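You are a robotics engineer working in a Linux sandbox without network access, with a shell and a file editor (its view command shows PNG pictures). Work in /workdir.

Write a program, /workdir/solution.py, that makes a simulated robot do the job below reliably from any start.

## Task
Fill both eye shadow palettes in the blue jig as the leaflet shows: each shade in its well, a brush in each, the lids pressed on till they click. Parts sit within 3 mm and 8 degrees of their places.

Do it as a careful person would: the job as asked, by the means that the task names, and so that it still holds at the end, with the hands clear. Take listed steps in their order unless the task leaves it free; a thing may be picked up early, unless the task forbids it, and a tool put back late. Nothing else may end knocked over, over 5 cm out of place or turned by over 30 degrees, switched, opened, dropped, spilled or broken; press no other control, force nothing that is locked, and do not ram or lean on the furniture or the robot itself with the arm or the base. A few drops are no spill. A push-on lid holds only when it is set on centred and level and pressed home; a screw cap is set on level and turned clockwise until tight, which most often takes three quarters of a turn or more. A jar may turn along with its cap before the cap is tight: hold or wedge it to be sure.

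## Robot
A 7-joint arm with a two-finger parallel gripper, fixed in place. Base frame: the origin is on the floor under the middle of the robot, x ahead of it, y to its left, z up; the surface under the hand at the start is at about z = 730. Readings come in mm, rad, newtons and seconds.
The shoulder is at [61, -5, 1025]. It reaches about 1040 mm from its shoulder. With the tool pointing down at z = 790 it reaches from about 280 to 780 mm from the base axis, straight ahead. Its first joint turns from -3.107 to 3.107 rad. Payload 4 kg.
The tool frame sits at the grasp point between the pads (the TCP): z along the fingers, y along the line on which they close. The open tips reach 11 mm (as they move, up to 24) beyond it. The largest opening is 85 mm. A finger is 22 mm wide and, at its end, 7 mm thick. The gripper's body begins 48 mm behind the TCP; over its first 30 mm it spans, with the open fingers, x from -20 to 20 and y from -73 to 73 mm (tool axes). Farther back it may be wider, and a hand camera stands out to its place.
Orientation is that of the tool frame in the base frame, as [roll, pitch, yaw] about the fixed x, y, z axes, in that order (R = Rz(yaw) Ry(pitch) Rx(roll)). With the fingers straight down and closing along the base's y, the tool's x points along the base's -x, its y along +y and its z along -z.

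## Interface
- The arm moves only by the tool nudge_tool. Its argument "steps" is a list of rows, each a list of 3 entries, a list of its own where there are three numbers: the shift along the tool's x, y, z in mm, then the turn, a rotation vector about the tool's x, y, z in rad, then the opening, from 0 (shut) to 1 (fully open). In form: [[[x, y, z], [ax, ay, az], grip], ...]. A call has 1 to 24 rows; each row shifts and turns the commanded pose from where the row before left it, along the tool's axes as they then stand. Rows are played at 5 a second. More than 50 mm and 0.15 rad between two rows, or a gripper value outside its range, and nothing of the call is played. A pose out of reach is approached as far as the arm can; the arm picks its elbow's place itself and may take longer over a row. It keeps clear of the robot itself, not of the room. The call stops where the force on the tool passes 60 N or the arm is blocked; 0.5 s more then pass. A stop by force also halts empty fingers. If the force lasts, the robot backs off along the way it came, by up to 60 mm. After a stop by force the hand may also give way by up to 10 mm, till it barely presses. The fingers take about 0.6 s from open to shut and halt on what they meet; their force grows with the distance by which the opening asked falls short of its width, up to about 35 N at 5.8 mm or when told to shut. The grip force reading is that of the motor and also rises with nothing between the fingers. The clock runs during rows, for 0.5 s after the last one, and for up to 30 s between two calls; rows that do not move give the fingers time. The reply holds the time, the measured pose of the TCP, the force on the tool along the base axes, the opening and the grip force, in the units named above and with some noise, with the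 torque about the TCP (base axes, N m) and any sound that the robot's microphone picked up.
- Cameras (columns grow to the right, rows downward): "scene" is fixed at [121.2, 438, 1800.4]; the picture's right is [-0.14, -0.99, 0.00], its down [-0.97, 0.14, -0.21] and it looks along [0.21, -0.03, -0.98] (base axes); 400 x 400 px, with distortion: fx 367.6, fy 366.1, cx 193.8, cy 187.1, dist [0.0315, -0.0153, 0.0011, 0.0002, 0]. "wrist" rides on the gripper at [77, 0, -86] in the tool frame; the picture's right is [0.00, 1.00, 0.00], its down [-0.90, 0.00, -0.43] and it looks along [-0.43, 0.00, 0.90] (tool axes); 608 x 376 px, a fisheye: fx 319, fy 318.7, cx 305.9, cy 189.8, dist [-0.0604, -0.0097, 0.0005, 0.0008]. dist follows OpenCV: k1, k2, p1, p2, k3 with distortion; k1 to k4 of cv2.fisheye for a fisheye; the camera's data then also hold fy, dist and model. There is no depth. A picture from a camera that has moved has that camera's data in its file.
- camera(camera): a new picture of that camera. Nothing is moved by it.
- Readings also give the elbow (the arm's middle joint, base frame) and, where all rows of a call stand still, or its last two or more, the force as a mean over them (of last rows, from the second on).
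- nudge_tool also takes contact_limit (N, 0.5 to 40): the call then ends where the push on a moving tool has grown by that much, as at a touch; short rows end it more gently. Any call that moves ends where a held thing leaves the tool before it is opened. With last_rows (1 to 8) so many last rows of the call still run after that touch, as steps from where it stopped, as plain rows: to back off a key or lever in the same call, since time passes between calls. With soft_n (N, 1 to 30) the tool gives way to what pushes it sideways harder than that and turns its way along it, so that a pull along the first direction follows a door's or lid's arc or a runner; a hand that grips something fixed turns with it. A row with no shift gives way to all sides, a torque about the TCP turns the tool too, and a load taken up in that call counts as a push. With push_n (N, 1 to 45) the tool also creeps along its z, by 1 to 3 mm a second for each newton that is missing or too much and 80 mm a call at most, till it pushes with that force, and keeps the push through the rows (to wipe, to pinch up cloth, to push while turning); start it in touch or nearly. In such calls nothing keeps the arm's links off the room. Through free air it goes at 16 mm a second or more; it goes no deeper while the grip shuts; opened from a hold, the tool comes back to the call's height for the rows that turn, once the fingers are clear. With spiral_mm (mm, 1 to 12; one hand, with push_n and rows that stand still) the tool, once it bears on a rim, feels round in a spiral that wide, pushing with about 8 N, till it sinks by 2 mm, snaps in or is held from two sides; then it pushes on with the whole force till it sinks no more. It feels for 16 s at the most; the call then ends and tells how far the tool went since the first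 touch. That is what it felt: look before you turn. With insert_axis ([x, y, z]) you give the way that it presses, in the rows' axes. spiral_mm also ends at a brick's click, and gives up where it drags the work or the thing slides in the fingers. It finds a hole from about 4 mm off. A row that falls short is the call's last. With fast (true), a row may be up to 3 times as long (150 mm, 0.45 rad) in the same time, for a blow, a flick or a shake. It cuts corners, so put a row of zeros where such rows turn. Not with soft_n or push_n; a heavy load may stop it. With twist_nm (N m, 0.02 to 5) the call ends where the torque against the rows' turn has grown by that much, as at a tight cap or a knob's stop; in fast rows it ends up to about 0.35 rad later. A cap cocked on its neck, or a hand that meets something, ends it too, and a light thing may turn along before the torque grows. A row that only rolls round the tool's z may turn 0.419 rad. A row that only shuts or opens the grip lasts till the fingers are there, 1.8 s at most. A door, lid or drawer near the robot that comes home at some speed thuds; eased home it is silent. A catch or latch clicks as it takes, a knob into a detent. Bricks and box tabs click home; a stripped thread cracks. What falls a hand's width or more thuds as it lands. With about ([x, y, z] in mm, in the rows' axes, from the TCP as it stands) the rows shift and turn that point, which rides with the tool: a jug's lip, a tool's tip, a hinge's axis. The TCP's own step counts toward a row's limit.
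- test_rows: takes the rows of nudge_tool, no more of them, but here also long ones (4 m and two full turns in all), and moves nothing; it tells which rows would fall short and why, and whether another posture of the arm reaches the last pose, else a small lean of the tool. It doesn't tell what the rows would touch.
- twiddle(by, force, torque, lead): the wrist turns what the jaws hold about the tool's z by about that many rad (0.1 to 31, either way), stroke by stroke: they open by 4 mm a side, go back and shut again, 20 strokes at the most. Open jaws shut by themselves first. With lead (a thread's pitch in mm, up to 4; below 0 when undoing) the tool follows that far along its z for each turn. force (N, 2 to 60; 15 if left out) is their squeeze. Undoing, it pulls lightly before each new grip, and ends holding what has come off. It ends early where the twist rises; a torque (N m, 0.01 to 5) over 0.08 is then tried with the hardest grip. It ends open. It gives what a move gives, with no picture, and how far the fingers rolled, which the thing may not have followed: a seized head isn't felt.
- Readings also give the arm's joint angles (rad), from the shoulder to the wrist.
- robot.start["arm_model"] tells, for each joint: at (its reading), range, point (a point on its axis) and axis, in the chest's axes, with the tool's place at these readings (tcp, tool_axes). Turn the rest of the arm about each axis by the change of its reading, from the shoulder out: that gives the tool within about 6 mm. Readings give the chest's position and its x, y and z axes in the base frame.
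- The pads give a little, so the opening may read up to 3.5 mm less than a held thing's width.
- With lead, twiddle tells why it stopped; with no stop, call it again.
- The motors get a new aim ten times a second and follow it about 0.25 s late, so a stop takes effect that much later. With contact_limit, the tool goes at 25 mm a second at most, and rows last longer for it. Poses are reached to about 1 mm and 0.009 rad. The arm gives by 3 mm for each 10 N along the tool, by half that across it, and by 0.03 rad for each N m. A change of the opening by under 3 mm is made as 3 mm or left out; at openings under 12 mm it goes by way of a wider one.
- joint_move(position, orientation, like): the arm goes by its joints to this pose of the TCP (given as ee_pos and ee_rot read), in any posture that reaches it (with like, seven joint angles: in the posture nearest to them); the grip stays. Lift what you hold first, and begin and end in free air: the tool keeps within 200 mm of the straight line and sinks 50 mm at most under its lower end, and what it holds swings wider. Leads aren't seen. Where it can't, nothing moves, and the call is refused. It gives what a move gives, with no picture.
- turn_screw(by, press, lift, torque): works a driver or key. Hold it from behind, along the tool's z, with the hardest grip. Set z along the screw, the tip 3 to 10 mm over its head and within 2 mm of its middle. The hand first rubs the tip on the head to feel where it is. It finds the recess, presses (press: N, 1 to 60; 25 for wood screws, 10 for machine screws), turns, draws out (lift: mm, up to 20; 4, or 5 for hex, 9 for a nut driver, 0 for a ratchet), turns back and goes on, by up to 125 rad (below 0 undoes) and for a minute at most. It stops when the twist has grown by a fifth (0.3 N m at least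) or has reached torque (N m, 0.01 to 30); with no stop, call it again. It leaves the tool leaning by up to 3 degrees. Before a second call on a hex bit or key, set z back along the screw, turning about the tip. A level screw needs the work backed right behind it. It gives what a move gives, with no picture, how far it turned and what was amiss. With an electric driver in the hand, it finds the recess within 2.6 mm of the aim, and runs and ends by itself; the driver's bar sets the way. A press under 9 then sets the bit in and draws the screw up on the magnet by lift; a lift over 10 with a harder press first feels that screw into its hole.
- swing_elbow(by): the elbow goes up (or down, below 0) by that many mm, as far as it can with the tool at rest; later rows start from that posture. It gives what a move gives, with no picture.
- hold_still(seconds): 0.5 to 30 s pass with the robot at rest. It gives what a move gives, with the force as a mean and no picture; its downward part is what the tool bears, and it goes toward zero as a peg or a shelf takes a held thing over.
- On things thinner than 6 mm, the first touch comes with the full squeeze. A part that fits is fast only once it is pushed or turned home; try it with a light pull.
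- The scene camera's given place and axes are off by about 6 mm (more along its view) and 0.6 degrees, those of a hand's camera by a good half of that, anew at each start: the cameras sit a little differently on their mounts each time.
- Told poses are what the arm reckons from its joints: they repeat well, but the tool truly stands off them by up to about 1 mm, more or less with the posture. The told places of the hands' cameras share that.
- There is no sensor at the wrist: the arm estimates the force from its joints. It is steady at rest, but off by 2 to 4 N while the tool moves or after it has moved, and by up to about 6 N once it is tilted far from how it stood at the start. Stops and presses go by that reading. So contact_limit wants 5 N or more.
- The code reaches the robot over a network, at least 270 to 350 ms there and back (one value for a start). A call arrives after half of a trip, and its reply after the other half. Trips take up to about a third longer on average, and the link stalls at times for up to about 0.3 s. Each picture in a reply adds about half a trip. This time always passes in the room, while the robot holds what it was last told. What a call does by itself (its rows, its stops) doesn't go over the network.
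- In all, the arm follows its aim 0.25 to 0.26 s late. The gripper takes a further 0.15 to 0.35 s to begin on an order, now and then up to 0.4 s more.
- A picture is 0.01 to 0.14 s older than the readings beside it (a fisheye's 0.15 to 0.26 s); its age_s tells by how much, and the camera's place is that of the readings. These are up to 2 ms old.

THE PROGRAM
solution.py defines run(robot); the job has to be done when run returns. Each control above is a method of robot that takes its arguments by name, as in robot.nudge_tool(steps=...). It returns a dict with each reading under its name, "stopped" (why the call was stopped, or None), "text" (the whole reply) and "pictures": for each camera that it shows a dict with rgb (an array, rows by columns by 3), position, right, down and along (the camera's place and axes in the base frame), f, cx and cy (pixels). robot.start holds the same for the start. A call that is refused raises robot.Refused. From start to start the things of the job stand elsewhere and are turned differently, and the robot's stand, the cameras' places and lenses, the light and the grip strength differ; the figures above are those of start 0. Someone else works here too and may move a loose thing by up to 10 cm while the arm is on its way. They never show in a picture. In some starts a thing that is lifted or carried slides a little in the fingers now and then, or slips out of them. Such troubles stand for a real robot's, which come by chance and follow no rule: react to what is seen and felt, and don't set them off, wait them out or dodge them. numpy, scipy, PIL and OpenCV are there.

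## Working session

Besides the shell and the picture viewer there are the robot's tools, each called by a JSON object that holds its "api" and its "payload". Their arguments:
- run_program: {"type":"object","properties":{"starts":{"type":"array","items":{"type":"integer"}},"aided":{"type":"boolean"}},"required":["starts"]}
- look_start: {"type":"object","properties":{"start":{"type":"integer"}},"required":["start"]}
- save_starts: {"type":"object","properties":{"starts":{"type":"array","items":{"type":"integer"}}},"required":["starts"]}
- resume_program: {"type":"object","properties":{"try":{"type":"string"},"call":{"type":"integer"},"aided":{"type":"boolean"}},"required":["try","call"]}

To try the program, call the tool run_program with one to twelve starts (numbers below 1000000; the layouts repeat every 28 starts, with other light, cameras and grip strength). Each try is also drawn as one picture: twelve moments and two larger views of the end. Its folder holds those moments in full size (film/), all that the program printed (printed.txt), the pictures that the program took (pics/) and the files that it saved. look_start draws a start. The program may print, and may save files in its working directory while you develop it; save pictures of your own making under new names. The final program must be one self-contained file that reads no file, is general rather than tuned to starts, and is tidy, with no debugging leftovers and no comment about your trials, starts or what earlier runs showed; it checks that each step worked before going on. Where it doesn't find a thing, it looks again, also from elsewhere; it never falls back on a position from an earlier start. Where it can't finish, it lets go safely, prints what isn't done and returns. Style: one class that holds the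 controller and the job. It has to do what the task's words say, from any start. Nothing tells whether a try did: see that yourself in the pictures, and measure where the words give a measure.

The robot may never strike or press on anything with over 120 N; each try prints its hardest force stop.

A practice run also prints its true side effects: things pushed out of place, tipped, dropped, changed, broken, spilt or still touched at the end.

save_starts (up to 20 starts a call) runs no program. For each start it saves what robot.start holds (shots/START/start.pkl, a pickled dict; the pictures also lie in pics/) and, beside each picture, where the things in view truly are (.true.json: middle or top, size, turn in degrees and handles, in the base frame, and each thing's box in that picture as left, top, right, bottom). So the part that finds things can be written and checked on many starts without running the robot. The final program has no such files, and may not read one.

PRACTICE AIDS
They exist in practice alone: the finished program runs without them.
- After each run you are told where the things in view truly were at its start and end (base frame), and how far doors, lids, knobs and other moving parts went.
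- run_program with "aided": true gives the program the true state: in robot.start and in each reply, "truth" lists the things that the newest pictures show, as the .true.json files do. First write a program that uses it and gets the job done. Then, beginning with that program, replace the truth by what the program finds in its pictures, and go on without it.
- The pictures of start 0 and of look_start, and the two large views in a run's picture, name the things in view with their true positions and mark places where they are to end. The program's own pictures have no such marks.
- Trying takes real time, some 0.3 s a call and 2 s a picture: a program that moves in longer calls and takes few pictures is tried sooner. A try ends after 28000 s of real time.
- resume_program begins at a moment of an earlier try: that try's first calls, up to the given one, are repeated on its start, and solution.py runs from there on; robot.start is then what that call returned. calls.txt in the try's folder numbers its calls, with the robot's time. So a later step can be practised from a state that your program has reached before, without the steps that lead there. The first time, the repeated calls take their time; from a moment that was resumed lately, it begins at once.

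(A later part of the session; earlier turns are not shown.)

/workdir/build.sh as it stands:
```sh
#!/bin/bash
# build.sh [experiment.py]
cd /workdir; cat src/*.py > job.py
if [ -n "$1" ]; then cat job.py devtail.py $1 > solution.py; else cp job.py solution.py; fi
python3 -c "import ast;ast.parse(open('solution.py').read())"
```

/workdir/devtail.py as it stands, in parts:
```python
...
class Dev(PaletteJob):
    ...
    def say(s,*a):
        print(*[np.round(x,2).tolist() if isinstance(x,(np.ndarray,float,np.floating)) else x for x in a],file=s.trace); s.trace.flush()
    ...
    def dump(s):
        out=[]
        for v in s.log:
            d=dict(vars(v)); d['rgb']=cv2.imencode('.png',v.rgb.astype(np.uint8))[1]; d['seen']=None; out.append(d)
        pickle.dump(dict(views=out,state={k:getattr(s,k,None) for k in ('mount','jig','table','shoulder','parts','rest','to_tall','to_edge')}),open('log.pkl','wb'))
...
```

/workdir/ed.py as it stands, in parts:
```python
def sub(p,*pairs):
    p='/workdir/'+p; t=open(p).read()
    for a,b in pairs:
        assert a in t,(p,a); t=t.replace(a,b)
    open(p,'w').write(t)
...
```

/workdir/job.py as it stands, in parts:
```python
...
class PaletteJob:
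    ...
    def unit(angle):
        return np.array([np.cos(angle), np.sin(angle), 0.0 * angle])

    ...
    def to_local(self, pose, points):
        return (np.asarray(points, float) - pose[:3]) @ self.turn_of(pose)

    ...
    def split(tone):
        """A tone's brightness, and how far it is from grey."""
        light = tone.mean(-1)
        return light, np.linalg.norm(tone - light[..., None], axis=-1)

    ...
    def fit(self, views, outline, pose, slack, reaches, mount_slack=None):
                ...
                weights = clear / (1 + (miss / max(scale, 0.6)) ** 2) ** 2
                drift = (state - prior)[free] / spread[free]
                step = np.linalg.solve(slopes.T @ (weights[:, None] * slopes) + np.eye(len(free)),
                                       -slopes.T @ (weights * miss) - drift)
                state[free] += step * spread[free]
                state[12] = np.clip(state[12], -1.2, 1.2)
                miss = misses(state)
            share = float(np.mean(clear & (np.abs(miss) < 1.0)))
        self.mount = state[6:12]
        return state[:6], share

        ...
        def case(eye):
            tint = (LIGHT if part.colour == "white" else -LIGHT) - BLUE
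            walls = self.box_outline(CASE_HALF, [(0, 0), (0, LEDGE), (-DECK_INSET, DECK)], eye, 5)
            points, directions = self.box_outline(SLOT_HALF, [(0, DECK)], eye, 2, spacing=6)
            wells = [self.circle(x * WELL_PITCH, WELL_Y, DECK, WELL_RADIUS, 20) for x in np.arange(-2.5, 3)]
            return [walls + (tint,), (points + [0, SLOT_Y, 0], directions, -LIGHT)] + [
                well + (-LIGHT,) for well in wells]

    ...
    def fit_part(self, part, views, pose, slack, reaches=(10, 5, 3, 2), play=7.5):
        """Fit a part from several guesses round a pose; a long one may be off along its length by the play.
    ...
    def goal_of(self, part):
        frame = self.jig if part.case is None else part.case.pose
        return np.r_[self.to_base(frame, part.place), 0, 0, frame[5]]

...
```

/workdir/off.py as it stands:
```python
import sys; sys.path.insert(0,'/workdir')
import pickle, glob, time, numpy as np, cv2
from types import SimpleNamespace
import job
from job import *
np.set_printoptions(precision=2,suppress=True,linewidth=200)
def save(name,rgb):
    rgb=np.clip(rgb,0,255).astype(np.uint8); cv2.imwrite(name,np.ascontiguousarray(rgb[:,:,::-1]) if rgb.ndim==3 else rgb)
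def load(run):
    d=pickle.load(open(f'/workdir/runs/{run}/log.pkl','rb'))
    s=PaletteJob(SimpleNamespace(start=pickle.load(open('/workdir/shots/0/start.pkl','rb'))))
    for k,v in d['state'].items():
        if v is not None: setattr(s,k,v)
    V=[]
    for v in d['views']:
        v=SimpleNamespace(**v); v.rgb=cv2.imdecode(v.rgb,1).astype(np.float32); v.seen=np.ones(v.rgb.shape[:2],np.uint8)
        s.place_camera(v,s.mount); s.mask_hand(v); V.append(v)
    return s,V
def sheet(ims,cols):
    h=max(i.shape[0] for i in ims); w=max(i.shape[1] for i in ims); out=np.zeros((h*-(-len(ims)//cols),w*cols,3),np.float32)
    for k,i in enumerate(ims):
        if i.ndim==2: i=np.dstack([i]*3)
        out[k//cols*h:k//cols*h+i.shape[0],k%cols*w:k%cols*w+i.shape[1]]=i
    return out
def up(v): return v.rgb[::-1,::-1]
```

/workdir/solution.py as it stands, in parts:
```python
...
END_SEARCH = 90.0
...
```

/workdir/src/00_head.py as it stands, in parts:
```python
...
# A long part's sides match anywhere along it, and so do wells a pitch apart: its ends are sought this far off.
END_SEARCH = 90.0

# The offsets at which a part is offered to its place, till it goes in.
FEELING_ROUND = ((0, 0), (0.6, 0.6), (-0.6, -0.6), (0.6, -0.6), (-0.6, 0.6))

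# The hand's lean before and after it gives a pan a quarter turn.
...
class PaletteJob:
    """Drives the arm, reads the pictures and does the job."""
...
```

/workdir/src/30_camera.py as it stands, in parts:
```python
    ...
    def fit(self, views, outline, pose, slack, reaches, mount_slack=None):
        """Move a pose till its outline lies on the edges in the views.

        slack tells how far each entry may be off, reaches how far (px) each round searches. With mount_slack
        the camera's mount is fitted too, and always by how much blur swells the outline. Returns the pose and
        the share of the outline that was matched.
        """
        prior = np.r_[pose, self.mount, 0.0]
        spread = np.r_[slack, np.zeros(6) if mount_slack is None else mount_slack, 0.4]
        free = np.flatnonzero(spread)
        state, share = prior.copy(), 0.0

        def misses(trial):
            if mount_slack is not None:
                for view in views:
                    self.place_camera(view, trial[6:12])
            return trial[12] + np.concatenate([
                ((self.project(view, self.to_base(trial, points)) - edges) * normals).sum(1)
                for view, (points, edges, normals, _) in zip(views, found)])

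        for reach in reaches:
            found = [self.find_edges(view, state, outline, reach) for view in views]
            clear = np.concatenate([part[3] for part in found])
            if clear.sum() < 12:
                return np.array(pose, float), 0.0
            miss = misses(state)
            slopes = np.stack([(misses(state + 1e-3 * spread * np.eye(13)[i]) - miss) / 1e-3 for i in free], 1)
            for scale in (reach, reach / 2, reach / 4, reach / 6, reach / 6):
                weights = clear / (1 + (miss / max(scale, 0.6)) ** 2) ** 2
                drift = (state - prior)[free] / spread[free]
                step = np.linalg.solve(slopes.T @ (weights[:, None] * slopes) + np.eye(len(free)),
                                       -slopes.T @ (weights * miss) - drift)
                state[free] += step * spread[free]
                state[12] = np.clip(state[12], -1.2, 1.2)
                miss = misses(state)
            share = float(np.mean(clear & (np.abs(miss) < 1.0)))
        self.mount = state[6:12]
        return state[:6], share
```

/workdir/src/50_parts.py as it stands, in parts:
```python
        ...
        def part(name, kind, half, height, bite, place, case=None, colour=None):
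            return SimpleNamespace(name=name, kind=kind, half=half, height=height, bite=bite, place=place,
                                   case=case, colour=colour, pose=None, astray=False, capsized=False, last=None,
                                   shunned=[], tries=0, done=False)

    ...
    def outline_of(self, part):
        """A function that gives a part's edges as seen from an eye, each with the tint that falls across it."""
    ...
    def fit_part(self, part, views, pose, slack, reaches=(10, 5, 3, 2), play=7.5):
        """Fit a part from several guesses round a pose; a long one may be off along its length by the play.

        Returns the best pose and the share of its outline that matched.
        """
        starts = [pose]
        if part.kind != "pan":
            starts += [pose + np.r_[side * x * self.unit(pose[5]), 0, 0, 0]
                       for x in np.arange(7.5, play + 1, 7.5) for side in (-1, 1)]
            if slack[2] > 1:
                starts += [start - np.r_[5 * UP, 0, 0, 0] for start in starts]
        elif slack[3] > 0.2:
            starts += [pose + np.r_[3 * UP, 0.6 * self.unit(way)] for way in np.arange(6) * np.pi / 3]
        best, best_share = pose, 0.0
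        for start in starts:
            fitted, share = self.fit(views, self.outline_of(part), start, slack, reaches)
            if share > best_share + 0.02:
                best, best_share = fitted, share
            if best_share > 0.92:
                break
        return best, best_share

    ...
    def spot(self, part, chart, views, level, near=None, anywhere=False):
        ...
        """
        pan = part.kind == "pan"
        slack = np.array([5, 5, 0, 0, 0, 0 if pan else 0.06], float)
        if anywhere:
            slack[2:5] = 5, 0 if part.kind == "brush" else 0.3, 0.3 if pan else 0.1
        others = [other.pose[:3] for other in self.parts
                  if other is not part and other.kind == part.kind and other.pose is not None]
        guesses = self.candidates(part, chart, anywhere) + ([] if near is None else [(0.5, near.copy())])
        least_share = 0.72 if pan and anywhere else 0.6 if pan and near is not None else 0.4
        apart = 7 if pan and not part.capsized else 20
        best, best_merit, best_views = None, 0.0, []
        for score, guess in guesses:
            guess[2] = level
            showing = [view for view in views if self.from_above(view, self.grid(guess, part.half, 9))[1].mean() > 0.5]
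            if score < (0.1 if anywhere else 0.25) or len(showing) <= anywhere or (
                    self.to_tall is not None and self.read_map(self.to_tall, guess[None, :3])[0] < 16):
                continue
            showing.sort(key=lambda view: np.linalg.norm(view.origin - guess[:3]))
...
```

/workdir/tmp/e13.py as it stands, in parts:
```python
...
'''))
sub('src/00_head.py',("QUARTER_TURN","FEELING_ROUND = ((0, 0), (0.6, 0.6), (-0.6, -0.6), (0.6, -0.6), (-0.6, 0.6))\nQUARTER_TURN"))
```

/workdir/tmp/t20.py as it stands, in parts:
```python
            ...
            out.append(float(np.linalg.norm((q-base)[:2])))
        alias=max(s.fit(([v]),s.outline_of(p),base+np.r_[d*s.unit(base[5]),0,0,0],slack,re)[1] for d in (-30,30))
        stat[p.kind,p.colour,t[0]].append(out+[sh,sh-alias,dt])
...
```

```bash
cd /workdir && cat tmp/show.py tmp/ends.py; ls runs | tail -40; ls runs/026_start20 runs/026_start20/pics | head -30; python3 tmp/show.py 024_start87:15,16,17 024_start88:67
```

```text
import sys; sys.path.insert(0,'/workdir')
from off import *
ims=[]; cache={}
for a in sys.argv[1:]:
    r,i=a.split(':')
    if r not in cache: cache[r]=load(r)
    s,V=cache[r]
    for k in i.split(','):
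        v=V[int(k)]; im=np.ascontiguousarray(v.rgb.copy()); cv2.putText(im,f'{r} {k}',(5,15),0,.5,(255,255,0),1); ims.append(im)
        if v.part and v.truth:
            key=v.part.split()[0]
            print(r,k,v.tag,[{k:x for k,x in t.items() if k not in('box','boxes','name','handles')} for t in v.truth if t['name'].startswith(key)])
save('tmp/a.png',sheet(ims,2))
import sys,glob,cv2,numpy as np
sys.path.insert(0,'/workdir')
from off import sheet
ims=[]
for r in sys.argv[1:]:
    f=cv2.imread(f'/workdir/runs/{r}/film.png'); im=f[600:,640:].copy()
    cv2.putText(im,r,(5,390),0,0.6,(255,255,255),2); ims.append(im)
cv2.imwrite('/workdir/tmp/a.png',sheet(ims,3).astype(np.uint8))
018_start40
019_start5
019_start9
020_start0
020_start1
021_start33
021_start44
022_start44
023_start40
023_start57
023_start58
023_start67
023_start71
023_start73
023_start74
023_start75
024_start100
024_start84
024_start87
024_start88
024_start90
024_start91
024_start92
024_start93
024_start94
024_start97
025_start114
025_start118
025_start122
025_start131
026_start1003
026_start20
026_start2015
026_start21
026_start22
026_start23
026_start24
026_start25
026_start26
026_start27
runs/026_start20:
calls.txt
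film
film.png
pics
printed.txt
solution.py

runs/026_start20/pics:
000_scene.json
000_scene.png
000_wrist.json
000_wrist.png
006_wrist.json
006_wrist.png
010_wrist.json
010_wrist.png
013_wrist.json
013_wrist.png
023_wrist.json
023_wrist.png
026_wrist.json
026_wrist.png
030_wrist.json
030_wrist.png
033_wrist.json
033_wrist.png
037_wrist.json
037_wrist.png
041_wrist.json
024_start87 15 approach<pick<bring [{'centre': [117.0, 365.0, 735.0], 'size': [192.0, 56.0, 10.0], 'yaw': 133.0, 'tilt': 0, 'foot_top_z': [730.0, 740.0]}]
024_start87 16 measure_grip<place<bring [{'centre': [378.0, 301.0, 769.0], 'size': [192.0, 56.0, 10.0], 'yaw': -45.0, 'tilt': 0, 'foot_top_z': [764.0, 774.0]}]
024_start87 17 bring<bring<run [{'centre': [379.0, 300.0, 741.0], 'size': [192.0, 56.0, 10.0], 'yaw': -45.0, 'tilt': 0, 'foot_top_z': [736.0, 746.0]}]
024_start88 67 approach<pick<bring []
```

View /workdir/tmp/a.png

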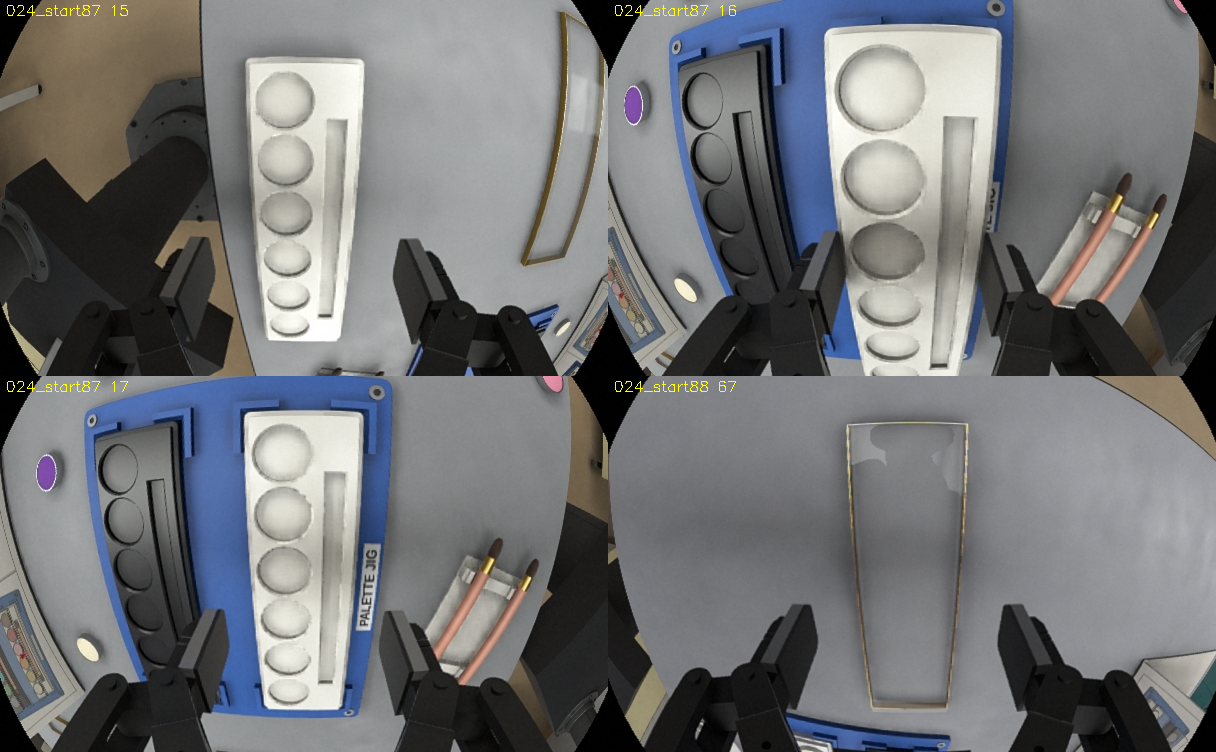

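```bash
cd /workdir && cat ed.py && grep -n "self.fit(" src/*.py
```

```text
def sub(p,*pairs):
    p='/workdir/'+p; t=open(p).read()
    for a,b in pairs:
        assert a in t,(p,a); t=t.replace(a,b)
    open(p,'w').write(t)
def cut(p,a,b,new):
    p='/workdir/'+p; t=open(p).read(); i=t.index(a); j=t.index(b,i) if b else len(t); open(p,'w').write(t[:i]+new+t[j:])
src/40_jig.py:38:                pose, share = self.fit([view], self.jig_outline, pose, [10, 10, 5, 0, 0, 0.1], (10, 5, 3))
src/40_jig.py:64:        self.jig, share = self.fit(views, self.jig_outline, self.jig, [10, 10, 0, 0, 0, 0.1], (14, 8, 4, 2, 2),
src/50_parts.py:109:            fitted, share = self.fit(views, self.outline_of(part), start, slack, reaches)
src/50_parts.py:230:                    pose, share = self.fit([view], self.outline_of(pan), start, [5, 5, 0, 0, 0, 0.3], (6, 4, 2, 2))
```

```bash
cd /workdir && cp -r src tmp/src_v2 && python3 - <<'E'
from ed import *
sub('src/30_camera.py',
("""Returns the pose and
        the share of the outline that was matched.""","""Returns the pose, and
        what share of the visible outline and how many of its points were matched."""),
("state, share = prior.copy(), 0.0","state = prior.copy()"),
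("return np.array(pose, float), 0.0\n","return np.array(pose, float), 0.0, 0\n"),
("""            share = float(np.mean(clear & (np.abs(miss) < 1.0)))
""","""            matched = clear & (np.abs(miss) < 1.0)
"""),
("return state[:6], share","return state[:6], float(matched.mean()), int(matched.sum())"))
sub('src/40_jig.py',
("pose, share = self.fit([view]","pose, share, _ = self.fit([view]"),
("""self.jig, share = self.fit(views, self.jig_outline, self.jig, [10, 10, 0, 0, 0, 0.1], (14, 8, 4, 2, 2),
                                   mount_slack""","""self.jig, share, _ = self.fit(views, self.jig_outline, self.jig, [10, 10, 0, 0, 0, 0.1], (14, 8, 4, 2, 2),
                                      mount_slack"""))
sub('src/50_parts.py',
("""        best, best_share = pose, 0.0
        for start in starts:
            fitted, share = self.fit(views, self.outline_of(part), start, slack, reaches)
            if share > best_share + 0.02:
                best, best_share = fitted, share
            if best_share > 0.92:
                break
""","""        best, best_share, most = pose, 0.0, 0
        for start in starts:
            fitted, share, count = self.fit(views, self.outline_of(part), start, slack, reaches)
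            if count > 1.02 * most:
                best, best_share, most = fitted, share, count
            if best_share > 0.92 and (part.kind == "pan" or play < END_SEARCH):
                break
"""),
("pose, share = self.fit([view], self.outline_of(pan), start, [5, 5, 0, 0, 0, 0.3], (6, 4, 2, 2))","pose, share, _ = self.fit([view], self.outline_of(pan), start, [5, 5, 0, 0, 0, 0.3], (6, 4, 2, 2))"))
E
./build.sh; awk 'length>120' solution.py; sed -i 's/alias=max(s.fit((\[v\]),s.outline_of(p),base+np.r_\[d\*s.unit(base\[5\]),0,0,0\],slack,re)\[1\] for d in (-30,30))/cnt=s.fit([v],s.outline_of(p),base,slack,re)[2]; al=[s.fit([v],s.outline_of(p),base+np.r_[d*s.unit(base[5]),0,0,0],slack,re) for d in (-60,-30,30,60)]; alias=sh-1+max([a[2] for a in al if np.linalg.norm((a[0]-base)[:2])>5]+[0])\/max(cnt,1)/' tmp/t20.py; grep alias tmp/t20.py; nproc; R=($(ls runs | grep -E '^02[345]_')); for i in 0 1 2 3; do (python3 tmp/t20.py $(for j in $(seq $i 4 21); do echo ${R[$j]}; done) > tmp/o$i.txt 2>&1 &) ; done; sleep 500; cat tmp/o[0-3].txt
```

```text
        cnt=s.fit([v],s.outline_of(p),base,slack,re)[2]; al=[s.fit([v],s.outline_of(p),base+np.r_[d*s.unit(base[5]),0,0,0],slack,re) for d in (-60,-30,30,60)]; alias=sh-1+max([a[2] for a in al if np.linalg.norm((a[0]-base)[:2])>5]+[0])/max(cnt,1)
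        stat[p.kind,p.colour,t[0]].append(out+[sh,sh-alias,dt])
2
023_start40 16 white case measure_grip share 0.76 [30.1 30.1 30.1  0.   0.6]
023_start40 62 brush of the white case measure_grip share 0.86 [ 0.  40.6  0.  40.7  0.1]
024_start94 15 white case approach share 0.13 [75.2 30.2 75.2 55.7 75.2]
024_start94 16 white case approach share 0.53 [29.8 29.8 29.8 29.8 29.8]
024_start94 72 lid of the black case approach share 0.90 [0.  0.  3.9 0.  4. ]
025_start122 12 black case approach share 0.12 [28.9 28.9 28.9 28.8  4.7]
('case', 'black', 'approach') 7 maxerr [28.9 28.9 28.9 28.8  4.7] share min 0.12 margin min -0.27 t 0.8
('case', 'black', 'measure_grip') 6 maxerr [0. 0. 0. 0. 0.] share min 0.83 margin min 0.08 t 1.5
('case', 'black', 'bring') 6 maxerr [0.  0.  0.1 0.  0.1] share min 0.75 margin min 0.16 t 0.8
('case', 'white', 'approach') 8 maxerr [75.2 30.2 75.2 55.7 75.2] share min 0.13 margin min -0.25 t 0.8
('case', 'white', 'measure_grip') 6 maxerr [30.1 30.1 30.1  0.3  0.6] share min 0.76 margin min -0.03 t 1.7
('case', 'white', 'bring') 6 maxerr [0.1 0.1 0.1 0.1 0.4] share min 0.68 margin min 0.24 t 0.7
('brush', None, 'approach') 12 maxerr [0.  0.1 0.1 0.1 0.1] share min 0.89 margin min 0.32 t 0.3
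('brush', None, 'measure_grip') 12 maxerr [ 0.  40.6  0.1 40.7  0.1] share min 0.82 margin min 0.13 t 0.2
('brush', None, 'bring') 12 maxerr [0.  0.1 0.3 0.1 0.1] share min 0.94 margin min 0.38 t 0.2
('lid', None, 'approach') 18 maxerr [0.  0.  3.9 0.  4. ] share min 0.85 margin min 0.12 t 0.5
023_start57 15 white case approach share 0.13 [  8.7   8.7   8.7 105.2  13. ]
023_start57 16 white case approach share 0.60 [28.7 28.7 28.7 28.8  1.2]
023_start73 69 brush of the black case measure_grip share 0.83 [40.3 40.3 40.3 40.3  0. ]
024_start91 16 white case measure_grip share 0.74 [ 0.   0.   0.   0.1 30. ]
024_start97 72 lid of the black case approach share 0.88 [0.  4.  0.  3.9 0. ]
('case', 'black', 'approach') 8 maxerr [0.  0.  0.  0.1 0. ] share min 0.78 margin min 0.22 t 0.8
('case', 'black', 'measure_grip') 6 maxerr [0. 0. 0. 0. 0.] share min 0.83 margin min 0.07 t 1.6
('case', 'black', 'bring') 6 maxerr [0. 0. 0. 0. 0.] share min 0.75 margin min 0.17 t 0.8
('case', 'white', 'approach') 8 maxerr [ 28.7  28.7  28.7 105.2  13. ] share min 0.13 margin min -0.23 t 0.8
('case', 'white', 'measure_grip') 6 maxerr [ 0.   0.   0.   0.1 30. ] share min 0.74 margin min 0.08 t 1.8
('case', 'white', 'bring') 6 maxerr [0.1 0.1 0.1 0.4 0. ] share min 0.77 margin min 0.23 t 0.8
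('brush', None, 'approach') 12 maxerr [0.  0.1 0.1 0.1 0.1] share min 0.88 margin min 0.31 t 0.2
('brush', None, 'measure_grip') 12 maxerr [40.3 40.3 40.3 40.3  0.1] share min 0.83 margin min 0.17 t 0.3
('brush', None, 'bring') 12 maxerr [0.  0.1 0.2 0.2 0.1] share min 0.92 margin min 0.39 t 0.2
('lid', None, 'approach') 14 maxerr [0.  4.  2.4 3.9 0. ] share min 0.82 margin min 0.06 t 0.5
023_start74 55 brush of the black case measure_grip share 0.82 [ 0.  40.1  0.  40.1  0.1]
023_start74 58 brush of the white case measure_grip share 0.83 [40.2  0.1 40.2 40.2 40.2]
025_start114 55 brush of the black case measure_grip share 0.86 [40.6 40.6 40.6 40.6  0. ]
('case', 'black', 'approach') 5 maxerr [0.  0.1 0.  0.  0. ] share min 0.80 margin min 0.21 t 0.8
('case', 'black', 'measure_grip') 5 maxerr [0. 0. 0. 0. 0.] share min 0.79 margin min 0.05 t 1.5
('case', 'black', 'bring') 5 maxerr [0.  0.  0.1 0.  0. ] share min 0.74 margin min 0.16 t 0.8
('case', 'white', 'approach') 5 maxerr [0. 0. 0. 0. 0.] share min 0.73 margin min 0.16 t 0.7
('case', 'white', 'measure_grip') 5 maxerr [0.  0.  0.  0.6 0. ] share min 0.72 margin min 0.01 t 1.6
('case', 'white', 'bring') 5 maxerr [0.1 0.8 0.1 0.5 0.1] share min 0.78 margin min 0.25 t 0.7
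('brush', None, 'approach') 10 maxerr [0.  0.  0.1 0.1 0.1] share min 0.88 margin min 0.32 t 0.3
('brush', None, 'measure_grip') 10 maxerr [40.6 40.6 40.6 40.6 40.2] share min 0.82 margin min 0.19 t 0.3
('brush', None, 'bring') 10 maxerr [0.2 0.2 0.2 0.1 0.1] share min 0.88 margin min 0.35 t 0.3
('lid', None, 'approach') 11 maxerr [0.  0.1 0.1 0.1 0. ] share min 0.79 margin min 0.13 t 0.5
023_start67 64 brush of the white case measure_grip share 0.83 [ 0.1 41.4  0.1 41.4  0. ]
('case', 'black', 'approach') 6 maxerr [0.  0.  0.  0.1 0. ] share min 0.78 margin min 0.22 t 0.8
('case', 'black', 'measure_grip') 5 maxerr [0. 0. 0. 0. 0.] share min 0.79 margin min 0.05 t 1.6
('case', 'black', 'bring') 5 maxerr [0. 0. 0. 0. 0.] share min 0.73 margin min 0.15 t 0.8
('case', 'white', 'approach') 5 maxerr [0. 0. 0. 0. 0.] share min 0.67 margin min 0.15 t 0.8
('case', 'white', 'measure_grip') 5 maxerr [0.  0.  0.  0.  0.7] share min 0.75 margin min 0.08 t 1.6
('case', 'white', 'bring') 5 maxerr [0.7 0.8 0.7 0.3 0. ] share min 0.75 margin min 0.24 t 0.8
('brush', None, 'approach') 10 maxerr [0. 0. 0. 0. 0.] share min 0.88 margin min 0.35 t 0.3
('brush', None, 'measure_grip') 10 maxerr [ 0.1 41.4  0.1 41.4  0.1] share min 0.81 margin min 0.17 t 0.3
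('brush', None, 'bring') 10 maxerr [0.2 0.2 0.2 0.1 0.1] share min 0.93 margin min 0.38 t 0.2
('lid', None, 'approach') 17 maxerr [0.1 0.1 0.1 0.1 2.3] share min 0.12 margin min 0.10 t 0.5
```

```bash
cd /workdir && cat > tmp/t30.py <<'E'
import sys; sys.path.insert(0,'/workdir')
from off import *
import inspect, textwrap
src=textwrap.dedent(inspect.getsource(PaletteJob.fit)).replace("    self.mount = state[6:12]","    self.dbg=(np.vstack([f[0] for f in found]),matched)\n    self.mount = state[6:12]")
ns=dict(vars(job)); exec(src,ns); PaletteJob.fit=ns['fit']
out=[]
for r in sys.argv[2:]:
    s,V=load(r); P={p.name:p for p in s.parts}
    for v in V:
        if not v.part or P[v.part].kind=='pan': continue
        p=P[v.part]; t=v.tag.split('<')
        if t[0]=='approach': pose=v.poses[p.name]; slack=[5,5,0,0,0,.06]; re=(10,5,3,2)
        elif t[0]=='bring':
            if p.case is not None: p.case.pose=v.poses[p.case.name]
            pose=s.goal_of(p); slack=[2,2,0,0,0,.02]; re=(8,4,2,2)
        elif t[0]=='measure_grip': pose=v.held; slack={"brush":[3,3,.5,0,.05,.03]}.get(p.kind,[4,4,3,0,.05,.03]); re=(12,6,3,2)
        else: continue
        if pose is None: continue
        base,sh=s.fit_part(p,[v],pose,slack,re); fits=[]
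        for d in np.arange(-120,121,7.5)+1.5:
            s.dbg=None
            q,h,c=s.fit([v],s.outline_of(p),base+np.r_[d*s.unit(base[5]),0,0,0],slack,re)
            if c: fits.append((d,s.to_local(base,q[:3]),s.dbg[0].astype(np.float32),s.dbg[1]))
        out.append(dict(run=r,view=v.index,kind=p.kind,colour=p.colour,tag=t[0],share=sh,fits=fits))
pickle.dump(out,open(sys.argv[1],'wb'))
E
R=($(ls runs | grep -E '^02[345]_')); for i in 0 1; do OMP_NUM_THREADS=1 python3 tmp/t30.py tmp/al$i.pkl $(for j in $(seq $i 2 21); do echo ${R[$j]}; done) & done; wait; ls -la tmp/al*
```

```text
-rw-r--r-- 1 agent agent 11736708 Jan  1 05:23 tmp/al0.pkl
-rw-r--r-- 1 agent agent 11858790 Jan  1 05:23 tmp/al1.pkl
-rw-r--r-- 1 agent agent  2928828 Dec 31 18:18 tmp/all.png
```

```bash
cd /workdir && cat > tmp/t31.py <<'E'
import pickle,numpy as np,collections
D=pickle.load(open('/workdir/tmp/al0.pkl','rb'))+pickle.load(open('/workdir/tmp/al1.pkl','rb'))
def ends(kind,P):
    x=np.abs(P[:,0]); y=P[:,1]
    if kind=='brush': return x>41.5
    if kind=='lid': return x>95.9
    return (x>93.3)|((np.abs(x-67)<0.01)&(y<-9))
def crit(kind,P,m,lam,w):
    W=np.where(ends(kind,P),w,1.0); return (W*(m-lam*~m)).sum()
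for lam in (0,0.5,1,2):
  for w in (1,2,4,6):
    st=collections.defaultdict(list)
    for d in D:
        if d['share']<0.62: continue
        g=[crit(d['kind'],P,m,lam,w) for _,o,P,m in d['fits'] if abs(o[0])<2]
        b=[crit(d['kind'],P,m,lam,w) for _,o,P,m in d['fits'] if abs(o[0])>6]
        if g and b: st[d['kind'][0]+(d['colour'] or ' ')[0]+d['tag'][0]].append((max(g)-max(b)))
    print(lam,w,' '.join(f"{k}:{np.min(a):.0f}/{np.median(a):.0f}" for k,a in sorted(st.items())))
E
python3 tmp/t31.py
```

```text
0 1 b a:10/14 b b:12/18 b m:-1/5 cba:51/68 cbb:33/44 cbm:5/16 cwa:30/58 cwb:58/64 cwm:10/16 l a:2/24 l b:-24/24 l m:-19/9
0 2 b a:19/28 b b:23/34 b m:7/16 cba:71/103 cbb:52/63 cbm:11/34 cwa:47/88 cwb:87/94 cwm:24/33 l a:10/41 l b:-29/44 l m:-20/22
0 4 b a:37/54 b b:43/62 b m:20/38 cba:111/169 cbb:73/101 cbm:23/70 cwa:69/142 cwb:141/152 cwm:52/68 l a:26/74 l b:-39/86 l m:-37/42
0 6 b a:55/80 b b:55/84 b m:32/58 cba:151/232 cbb:69/128 cbm:35/106 cwa:91/198 cwb:189/210 cwm:80/103 l a:42/106 l b:-49/128 l m:-63/64
0.5 1 b a:15/22 b b:18/27 b m:8/16 cba:70/88 cbb:34/52 cbm:14/29 cwa:35/75 cwb:70/80 cwm:22/29 l a:10/32 l b:-23/34 l m:-20/12
0.5 2 b a:28/41 b b:34/51 b m:21/33 cba:98/132 cbb:52/74 cbm:16/48 cwa:58/113 cwb:108/117 cwm:38/48 l a:22/52 l b:-30/62 l m:-21/24
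0.5 4 b a:56/80 b b:64/92 b m:34/59 cba:152/219 cbb:84/115 cbm:20/88 cwa:104/182 cwb:173/189 cwm:66/86 l a:37/96 l b:-46/114 l m:-37/48
0.5 6 b a:80/108 b b:82/124 b m:47/84 cba:208/300 cbb:104/156 cbm:24/128 cwa:134/248 cwb:229/260 cwm:94/124 l a:51/144 l b:-60/165 l m:-63/71
1 1 b a:20/29 b b:24/36 b m:14/24 cba:79/107 cbb:35/59 cbm:23/41 cwa:40/92 cwb:83/96 cwm:30/42 l a:12/38 l b:-22/44 l m:-20/13
1 2 b a:38/55 b b:46/68 b m:21/44 cba:115/159 cbb:53/84 cbm:21/63 cwa:66/139 cwb:127/140 cwm:50/62 l a:19/66 l b:-32/76 l m:-22/26
1 4 b a:74/102 b b:86/121 b m:33/77 cba:187/267 cbb:85/129 cbm:17/106 cwa:117/219 cwb:205/226 cwm:80/104 l a:27/126 l b:-52/139 l m:-37/51
1 6 b a:86/134 b b:100/165 b m:44/109 cba:258/365 cbb:117/173 cbm:13/150 cwa:146/297 cwb:269/310 cwm:108/142 l a:35/190 l b:-72/201 l m:-63/77
2 1 b a:30/44 b b:36/54 b m:16/36 cba:97/144 cbb:35/70 cbm:41/66 cwa:50/116 cwb:90/128 cwm:13/68 l a:10/54 l b:-20/62 l m:-21/16
2 2 b a:57/82 b b:69/102 b m:21/64 cba:150/214 cbb:54/103 cbm:31/92 cwa:81/175 cwb:150/188 cwm:43/91 l a:11/91 l b:-35/112 l m:-24/31
2 4 b a:107/143 b b:106/182 b m:30/112 cba:252/355 cbb:86/156 cbm:11/143 cwa:127/284 cwb:269/296 cwm:91/138 l a:7/184 l b:-65/196 l m:-50/60
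2 6 b a:98/182 b b:108/246 b m:32/154 cba:331/497 cbb:118/206 cbm:-9/195 cwa:169/386 cwb:349/408 cwm:136/184 l a:3/270 l b:-95/282 l m:-80/92
```

```bash
cd /workdir && cat >> tmp/t31.py <<'E'
print()
for d in D:
    if d['share']<0.62 or d['kind']!='lid': continue
    g=[crit(d['kind'],P,m,1,1) for _,o,P,m in d['fits'] if abs(o[0])<2]
    b=[(crit(d['kind'],P,m,1,1),round(float(o[0]),1),round(float(o[2]),1)) for _,o,P,m in d['fits'] if abs(o[0])>6]
    if g and b and max(g)-max(b)[0]<8: print(d['run'],d['view'],d['tag'],round(d['share'],2),max(g),max(b))
E
python3 tmp/t31.py | sed -n '17,$p'
```

```text
024_start87 72 measure_grip 1.0 119.0 (np.float64(113.0), -6.1, 1.5)
024_start90 67 measure_grip 0.89 59.0 (np.float64(59.0), -16.5, -0.1)
024_start90 68 measure_grip 0.97 55.0 (np.float64(75.0), 27.0, 0.2)
024_start90 69 measure_grip 0.98 49.0 (np.float64(62.0), 37.1, 0.4)
024_start90 70 bring 0.89 60.0 (np.float64(82.0), -38.9, 0.0)
024_start94 74 bring 0.98 126.0 (np.float64(120.0), -13.8, 0.0)
024_start84 63 measure_grip 0.96 68.0 (np.float64(61.0), -15.7, -0.0)
024_start88 63 measure_grip 1.0 83.0 (np.float64(90.0), -13.5, -0.0)
024_start91 68 measure_grip 0.97 91.0 (np.float64(84.0), 41.8, 0.3)
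024_start93 74 measure_grip 0.98 78.0 (np.float64(74.0), 7.3, -0.0)
025_start131 68 measure_grip 0.99 92.0 (np.float64(85.0), 41.5, 0.3)
```

```bash
cd /workdir && python3 - <<'E'
from ed import *
sub('src/30_camera.py',
("""Returns the pose, and
        what share of the visible outline and how many of its points were matched.""","""Returns the pose, the
        share of the outline's points in view that were matched, and how many are in view."""),
("return state[:6], float(matched.mean()), int(matched.sum())","return state[:6], float(matched.mean()), len(matched)"))
sub('src/50_parts.py',
("""        best, best_share, most = pose, 0.0, 0
        for start in starts:
            fitted, share, count = self.fit(views, self.outline_of(part), start, slack, reaches)
            if count > 1.02 * most:
                best, best_share, most = fitted, share, count
""","""        best, best_share, evidence = pose, 0.0, 0.0
        for start in starts:
            fitted, share, count = self.fit(views, self.outline_of(part), start, slack, reaches)
            if (share - LEAST_SHARE - 0.02) * count > evidence:
                best, best_share, evidence = fitted, share, (share - LEAST_SHARE) * count
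"""),
("0.6 if pan and near is not None else 0.4\n","0.6 if pan and near is not None else LEAST_SHARE\n"))
sub('src/00_head.py',
("""END_SEARCH = 90.0
""","""END_SEARCH = 90.0

# An outline that matches a picture by less than this share tells nothing.
LEAST_SHARE = 0.38
"""))
E
./build.sh; awk 'length>120' solution.py; sed -i 's/cnt=s.fit(\[v\].*$/alias=0/' tmp/t20.py; R=($(ls runs | grep -E '^02[345]_')); for i in 0 1; do OMP_NUM_THREADS=1 timeout 560 python3 -u tmp/t20.py $(for j in $(seq $i 2 21); do echo ${R[$j]}; done) > tmp/o$i.txt 2>&1 & done; wait; cat tmp/o[01].txt | sed 's/margin.*//'
```

```text
024_start94 15 white case approach share 0.00 [ 0. 60. 30. 22. 71.]
024_start94 16 white case approach share 0.53 [29.8 29.8 29.8 29.8 29.8]
024_start94 72 lid of the black case approach share 0.90 [0.  0.  3.9 0.  4. ]
025_start122 12 black case approach share 0.00 [ 0. 60. 30. 22. 71.]
('case', 'black', 'approach') 12 maxerr [ 0. 60. 30. 22. 71.] share min 0.00 
('case', 'black', 'measure_grip') 11 maxerr [0. 0. 0. 0. 0.] share min 0.79 
('case', 'black', 'bring') 11 maxerr [0.  0.  0.1 0.  0.1] share min 0.74 
('case', 'white', 'approach') 13 maxerr [29.8 60.  30.  29.8 71. ] share min 0.00 
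('case', 'white', 'measure_grip') 11 maxerr [0.6 0.6 0.6 0.6 0.6] share min 0.72 
('case', 'white', 'bring') 11 maxerr [0.3 0.8 0.3 0.5 0. ] share min 0.68 
('brush', None, 'approach') 22 maxerr [0.  0.1 0.1 0.1 0.1] share min 0.88 
('brush', None, 'measure_grip') 22 maxerr [0.1 0.1 0.1 0.1 0.1] share min 0.82 
('brush', None, 'bring') 22 maxerr [0.2 0.2 0.3 0.1 0.1] share min 0.88 
('lid', None, 'approach') 29 maxerr [0.  0.1 3.9 0.1 4. ] share min 0.79 
023_start57 15 white case approach share 0.00 [ 0. 60. 30. 22. 71.]
023_start57 16 white case approach share 0.60 [28.7 28.9 28.7 28.8  1.2]
023_start75 86 lid of the white case approach share 0.00 [ 0. 60. 30. 22. 71.]
024_start91 16 white case measure_grip share 0.74 [ 0.   0.   0.   0.1 30. ]
024_start97 72 lid of the black case approach share 0.88 [0.  4.  0.  3.9 0. ]
('case', 'black', 'approach') 14 maxerr [0.  0.  0.  0.1 0. ] share min 0.78 
('case', 'black', 'measure_grip') 11 maxerr [0. 0. 0. 0. 0.] share min 0.79 
('case', 'black', 'bring') 11 maxerr [0. 0. 0. 0. 0.] share min 0.73 
('case', 'white', 'approach') 13 maxerr [28.7 60.  30.  28.8 71. ] share min 0.00 
('case', 'white', 'measure_grip') 11 maxerr [ 0.   0.   0.   0.1 30. ] share min 0.74 
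('case', 'white', 'bring') 11 maxerr [0.7 0.8 0.7 0.4 0. ] share min 0.75 
('brush', None, 'approach') 22 maxerr [0.  0.1 0.1 0.1 0.1] share min 0.88 
('brush', None, 'measure_grip') 22 maxerr [0.1 0.2 0.1 0.2 0.1] share min 0.81 
('brush', None, 'bring') 22 maxerr [0.2 0.2 0.2 0.2 0.1] share min 0.92 
('lid', None, 'approach') 31 maxerr [ 0. 60. 30. 22. 71.] share min 0.00 
```

```bash
cd /workdir && cat > exp10.py <<'E'
class Shifty(Dev):
    def approach(s,p):
        g=super().approach(p)
        if p.kind!='pan' and p.tries==1 and not g.rough:
            k=[q.name for q in s.parts if q.kind!='pan'].index(p.name)+int(abs(s.jig[0]))
            d=(60,-30,-55,22,35,-14)[k%6]*(0.5 if p.kind=='brush' else 1)
            sh=d*s.unit(p.pose[5]); g.point=g.point+sh; p.pose[:3]+=sh; s.say('NOTE shift',d)
        return g
def run(robot):
    s=Shifty(robot)
    try: s.run()
    finally: s.dump()
E
./build.sh exp10.py
```

```text
(no output)
```

{"api": "run_program", "payload": {"starts": [24,3,7], "aided": true}}

```text
start 24: the program ran to its end; ended at 1069 s after 591 calls; force stops 1, the hardest at 123 N; side effects: none; picture: runs/027_start24/film.png
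truly, at the start (base frame, mm): white palette case middle [43.0, 449.0, 735.0], turned -41.0 degrees; cream eye shadow middle [501.0, 199.0, 734.0], turned -31.0 degrees; gold eye shadow middle [680.0, 113.0, 734.0], turned 158.0 degrees; orange eye shadow middle [486.0, 401.0, 734.0], turned 145.0 degrees; pink eye shadow middle [390.0, 128.0, 734.0], turned -107.0 degrees; red eye shadow middle [194.0, 376.0, 734.0], turned -110.0 degrees; brown eye shadow middle [562.0, 164.0, 734.0], turned 45.0 degrees; double-ended brush middle [240.0, 245.0, 743.0], turned -36.0 degrees; black palette case middle [94.0, 540.0, 735.0], turned 142.0 degrees; grey eye shadow middle [585.0, 73.0, 734.0], turned 143.0 degrees; green eye shadow middle [525.0, 112.0, 734.0], turned 57.0 degrees; teal eye shadow middle [660.0, 234.0, 734.0], turned 154.0 degrees; blue eye shadow middle [452.0, 62.0, 734.0], turned -149.0 degrees; purple eye shadow middle [410.0, 250.0, 734.0], turned 13.0 degrees; black eye shadow middle [325.0, 174.0, 734.0], turned -174.0 degrees; double-ended brush middle [263.0, 278.0, 743.0], turned -36.0 degrees
truly, at the end (base frame, mm): white palette case middle [308.0, 371.0, 741.0], turned -45.0 degrees; cream eye shadow middle [261.0, 431.0, 746.0], turned -33.0 degrees; gold eye shadow middle [283.0, 410.0, 746.0], turned 153.0 degrees; orange eye shadow middle [305.0, 389.0, 746.0], turned -110.0 degrees; pink eye shadow middle [325.0, 368.0, 746.0], turned -92.0 degrees; red eye shadow middle [346.0, 347.0, 746.0], turned -110.0 degrees; brown eye shadow middle [368.0, 326.0, 746.0], turned 45.0 degrees; double-ended brush middle [361.0, 425.0, 746.0], turned -45.0 degrees; black palette case middle [371.0, 436.0, 741.0], turned -45.0 degrees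; grey eye shadow middle [325.0, 495.0, 746.0], turned 143.0 degrees; green eye shadow middle [346.0, 474.0, 746.0], turned 61.0 degrees; teal eye shadow middle [367.0, 453.0, 746.0], turned 160.0 degrees; blue eye shadow middle [389.0, 432.0, 746.0], turned -150.0 degrees; purple eye shadow middle [410.0, 411.0, 746.0], turned 13.0 degrees; black eye shadow middle [431.0, 390.0, 746.0], turned -174.0 degrees; double-ended brush middle [298.0, 361.0, 746.0], turned -45.0 degrees
The white case: it is not in the fingers.
The green pan: a move was stopped (stopped in row 9: the held thing left the tool; the commanded pose is now the measured one).
The teal pan: a move was stopped (stopped in row 9: the held thing left the tool; the commanded pose is now the measured one).
The pink pan: a move was stopped (stopped in row 6: the held thing left the tool; the commanded pose is now the measured one).
The brush of the white case: it is not in the fingers.
The lid of the black case: a move was stopped (stopped in row 2: the held thing left the tool; the commanded pose is now the measured one).
The lid of the black case: it is not in the fingers.
Both palettes are filled and shut.

start 3: the program ran to its end; ended at 739 s after 463 calls; force stops 0; side effects: none; picture: runs/027_start3/film.png
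truly, at the start (base frame, mm): white palette case middle [117.0, 365.0, 735.0], turned 133.0 degrees; cream eye shadow middle [461.0, 471.0, 734.0], turned 122.0 degrees; gold eye shadow middle [666.0, 96.0, 734.0], turned 171.0 degrees; orange eye shadow middle [773.0, 220.0, 734.0], turned 90.0 degrees; pink eye shadow middle [374.0, 80.0, 734.0], turned 29.0 degrees; red eye shadow middle [728.0, 42.0, 734.0], turned 174.0 degrees; brown eye shadow middle [541.0, 170.0, 734.0], turned 162.0 degrees; double-ended brush middle [258.0, 233.0, 743.0], turned -63.0 degrees; black palette case middle [152.0, 448.0, 735.0], turned -43.0 degrees; grey eye shadow middle [636.0, 294.0, 734.0], turned 169.0 degrees; green eye shadow middle [586.0, 224.0, 734.0], turned -46.0 degrees; teal eye shadow middle [561.0, -2.0, 734.0], turned 158.0 degrees; blue eye shadow middle [567.0, 278.0, 734.0], turned -148.0 degrees; purple eye shadow middle [560.0, 365.0, 734.0], turned 141.0 degrees; black eye shadow middle [678.0, 164.0, 734.0], turned -57.0 degrees; double-ended brush middle [294.0, 251.0, 743.0], turned -63.0 degrees
truly, at the end (base frame, mm): white palette case middle [379.0, 301.0, 741.0], turned -45.0 degrees; cream eye shadow middle [332.0, 360.0, 746.0], turned 2.0 degrees; gold eye shadow middle [354.0, 340.0, 746.0], turned 171.0 degrees; orange eye shadow middle [375.0, 318.0, 746.0], turned 59.0 degrees; pink eye shadow middle [396.0, 297.0, 746.0], turned 29.0 degrees; red eye shadow middle [418.0, 275.0, 746.0], turned 176.0 degrees; brown eye shadow middle [439.0, 255.0, 746.0], turned 162.0 degrees; double-ended brush middle [431.0, 354.0, 746.0], turned -45.0 degrees; black palette case middle [442.0, 365.0, 741.0], turned -45.0 degrees; grey eye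 shadow middle [395.0, 424.0, 746.0], turned 169.0 degrees; green eye shadow middle [417.0, 403.0, 746.0], turned -46.0 degrees; teal eye shadow middle [438.0, 382.0, 746.0], turned 158.0 degrees; blue eye shadow middle [460.0, 361.0, 746.0], turned -148.0 degrees; purple eye shadow middle [480.0, 339.0, 746.0], turned 95.0 degrees; black eye shadow middle [502.0, 318.0, 746.0], turned -57.0 degrees; double-ended brush middle [368.0, 290.0, 746.0], turned -45.0 degrees
Both palettes are filled and shut.

start 7: the program ran to its end; ended at 794 s after 464 calls; force stops 0; side effects: none; picture: runs/027_start7/film.png
truly, at the start (base frame, mm): white palette case middle [-13.0, 554.0, 735.0], turned 132.0 degrees; cream eye shadow middle [683.0, 394.0, 734.0], turned 16.0 degrees; gold eye shadow middle [500.0, 109.0, 734.0], turned 125.0 degrees; orange eye shadow middle [390.0, 201.0, 734.0], turned -154.0 degrees; pink eye shadow middle [537.0, 381.0, 734.0], turned -131.0 degrees; red eye shadow middle [93.0, 436.0, 734.0], turned 11.0 degrees; brown eye shadow middle [556.0, 494.0, 734.0], turned 162.0 degrees; double-ended brush middle [246.0, 306.0, 743.0], turned -59.0 degrees; black palette case middle [95.0, 575.0, 735.0], turned -49.0 degrees; grey eye shadow middle [495.0, 521.0, 734.0], turned 48.0 degrees; green eye shadow middle [511.0, 259.0, 734.0], turned 38.0 degrees; teal eye shadow middle [473.0, 365.0, 734.0], turned -113.0 degrees; blue eye shadow middle [686.0, 147.0, 734.0], turned -165.0 degrees; purple eye shadow middle [404.0, 302.0, 734.0], turned 42.0 degrees; black eye shadow middle [560.0, 174.0, 734.0], turned -163.0 degrees; double-ended brush middle [281.0, 326.0, 743.0], turned -59.0 degrees
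truly, at the end (base frame, mm): white palette case middle [308.0, 443.0, 741.0], turned -45.0 degrees; cream eye shadow middle [262.0, 502.0, 746.0], turned -15.0 degrees; gold eye shadow middle [283.0, 481.0, 746.0], turned 125.0 degrees; orange eye shadow middle [304.0, 460.0, 746.0], turned -154.0 degrees; pink eye shadow middle [325.0, 439.0, 746.0], turned -131.0 degrees; red eye shadow middle [346.0, 417.0, 746.0], turned 11.0 degrees; brown eye shadow middle [367.0, 397.0, 746.0], turned 101.0 degrees; double-ended brush middle [361.0, 495.0, 746.0], turned -45.0 degrees; black palette case middle [372.0, 506.0, 741.0], turned -45.0 degrees; grey eye shadow middle [325.0, 566.0, 746.0], turned -12.0 degrees; green eye shadow middle [347.0, 544.0, 746.0], turned 38.0 degrees; teal eye shadow middle [368.0, 523.0, 746.0], turned -112.0 degrees; blue eye shadow middle [389.0, 501.0, 746.0], turned -136.0 degrees; purple eye shadow middle [410.0, 480.0, 746.0], turned 41.0 degrees; black eye shadow middle [431.0, 459.0, 746.0], turned -163.0 degrees; double-ended brush middle [295.0, 433.0, 747.0], turned -45.0 degrees
Both palettes are filled and shut.
```

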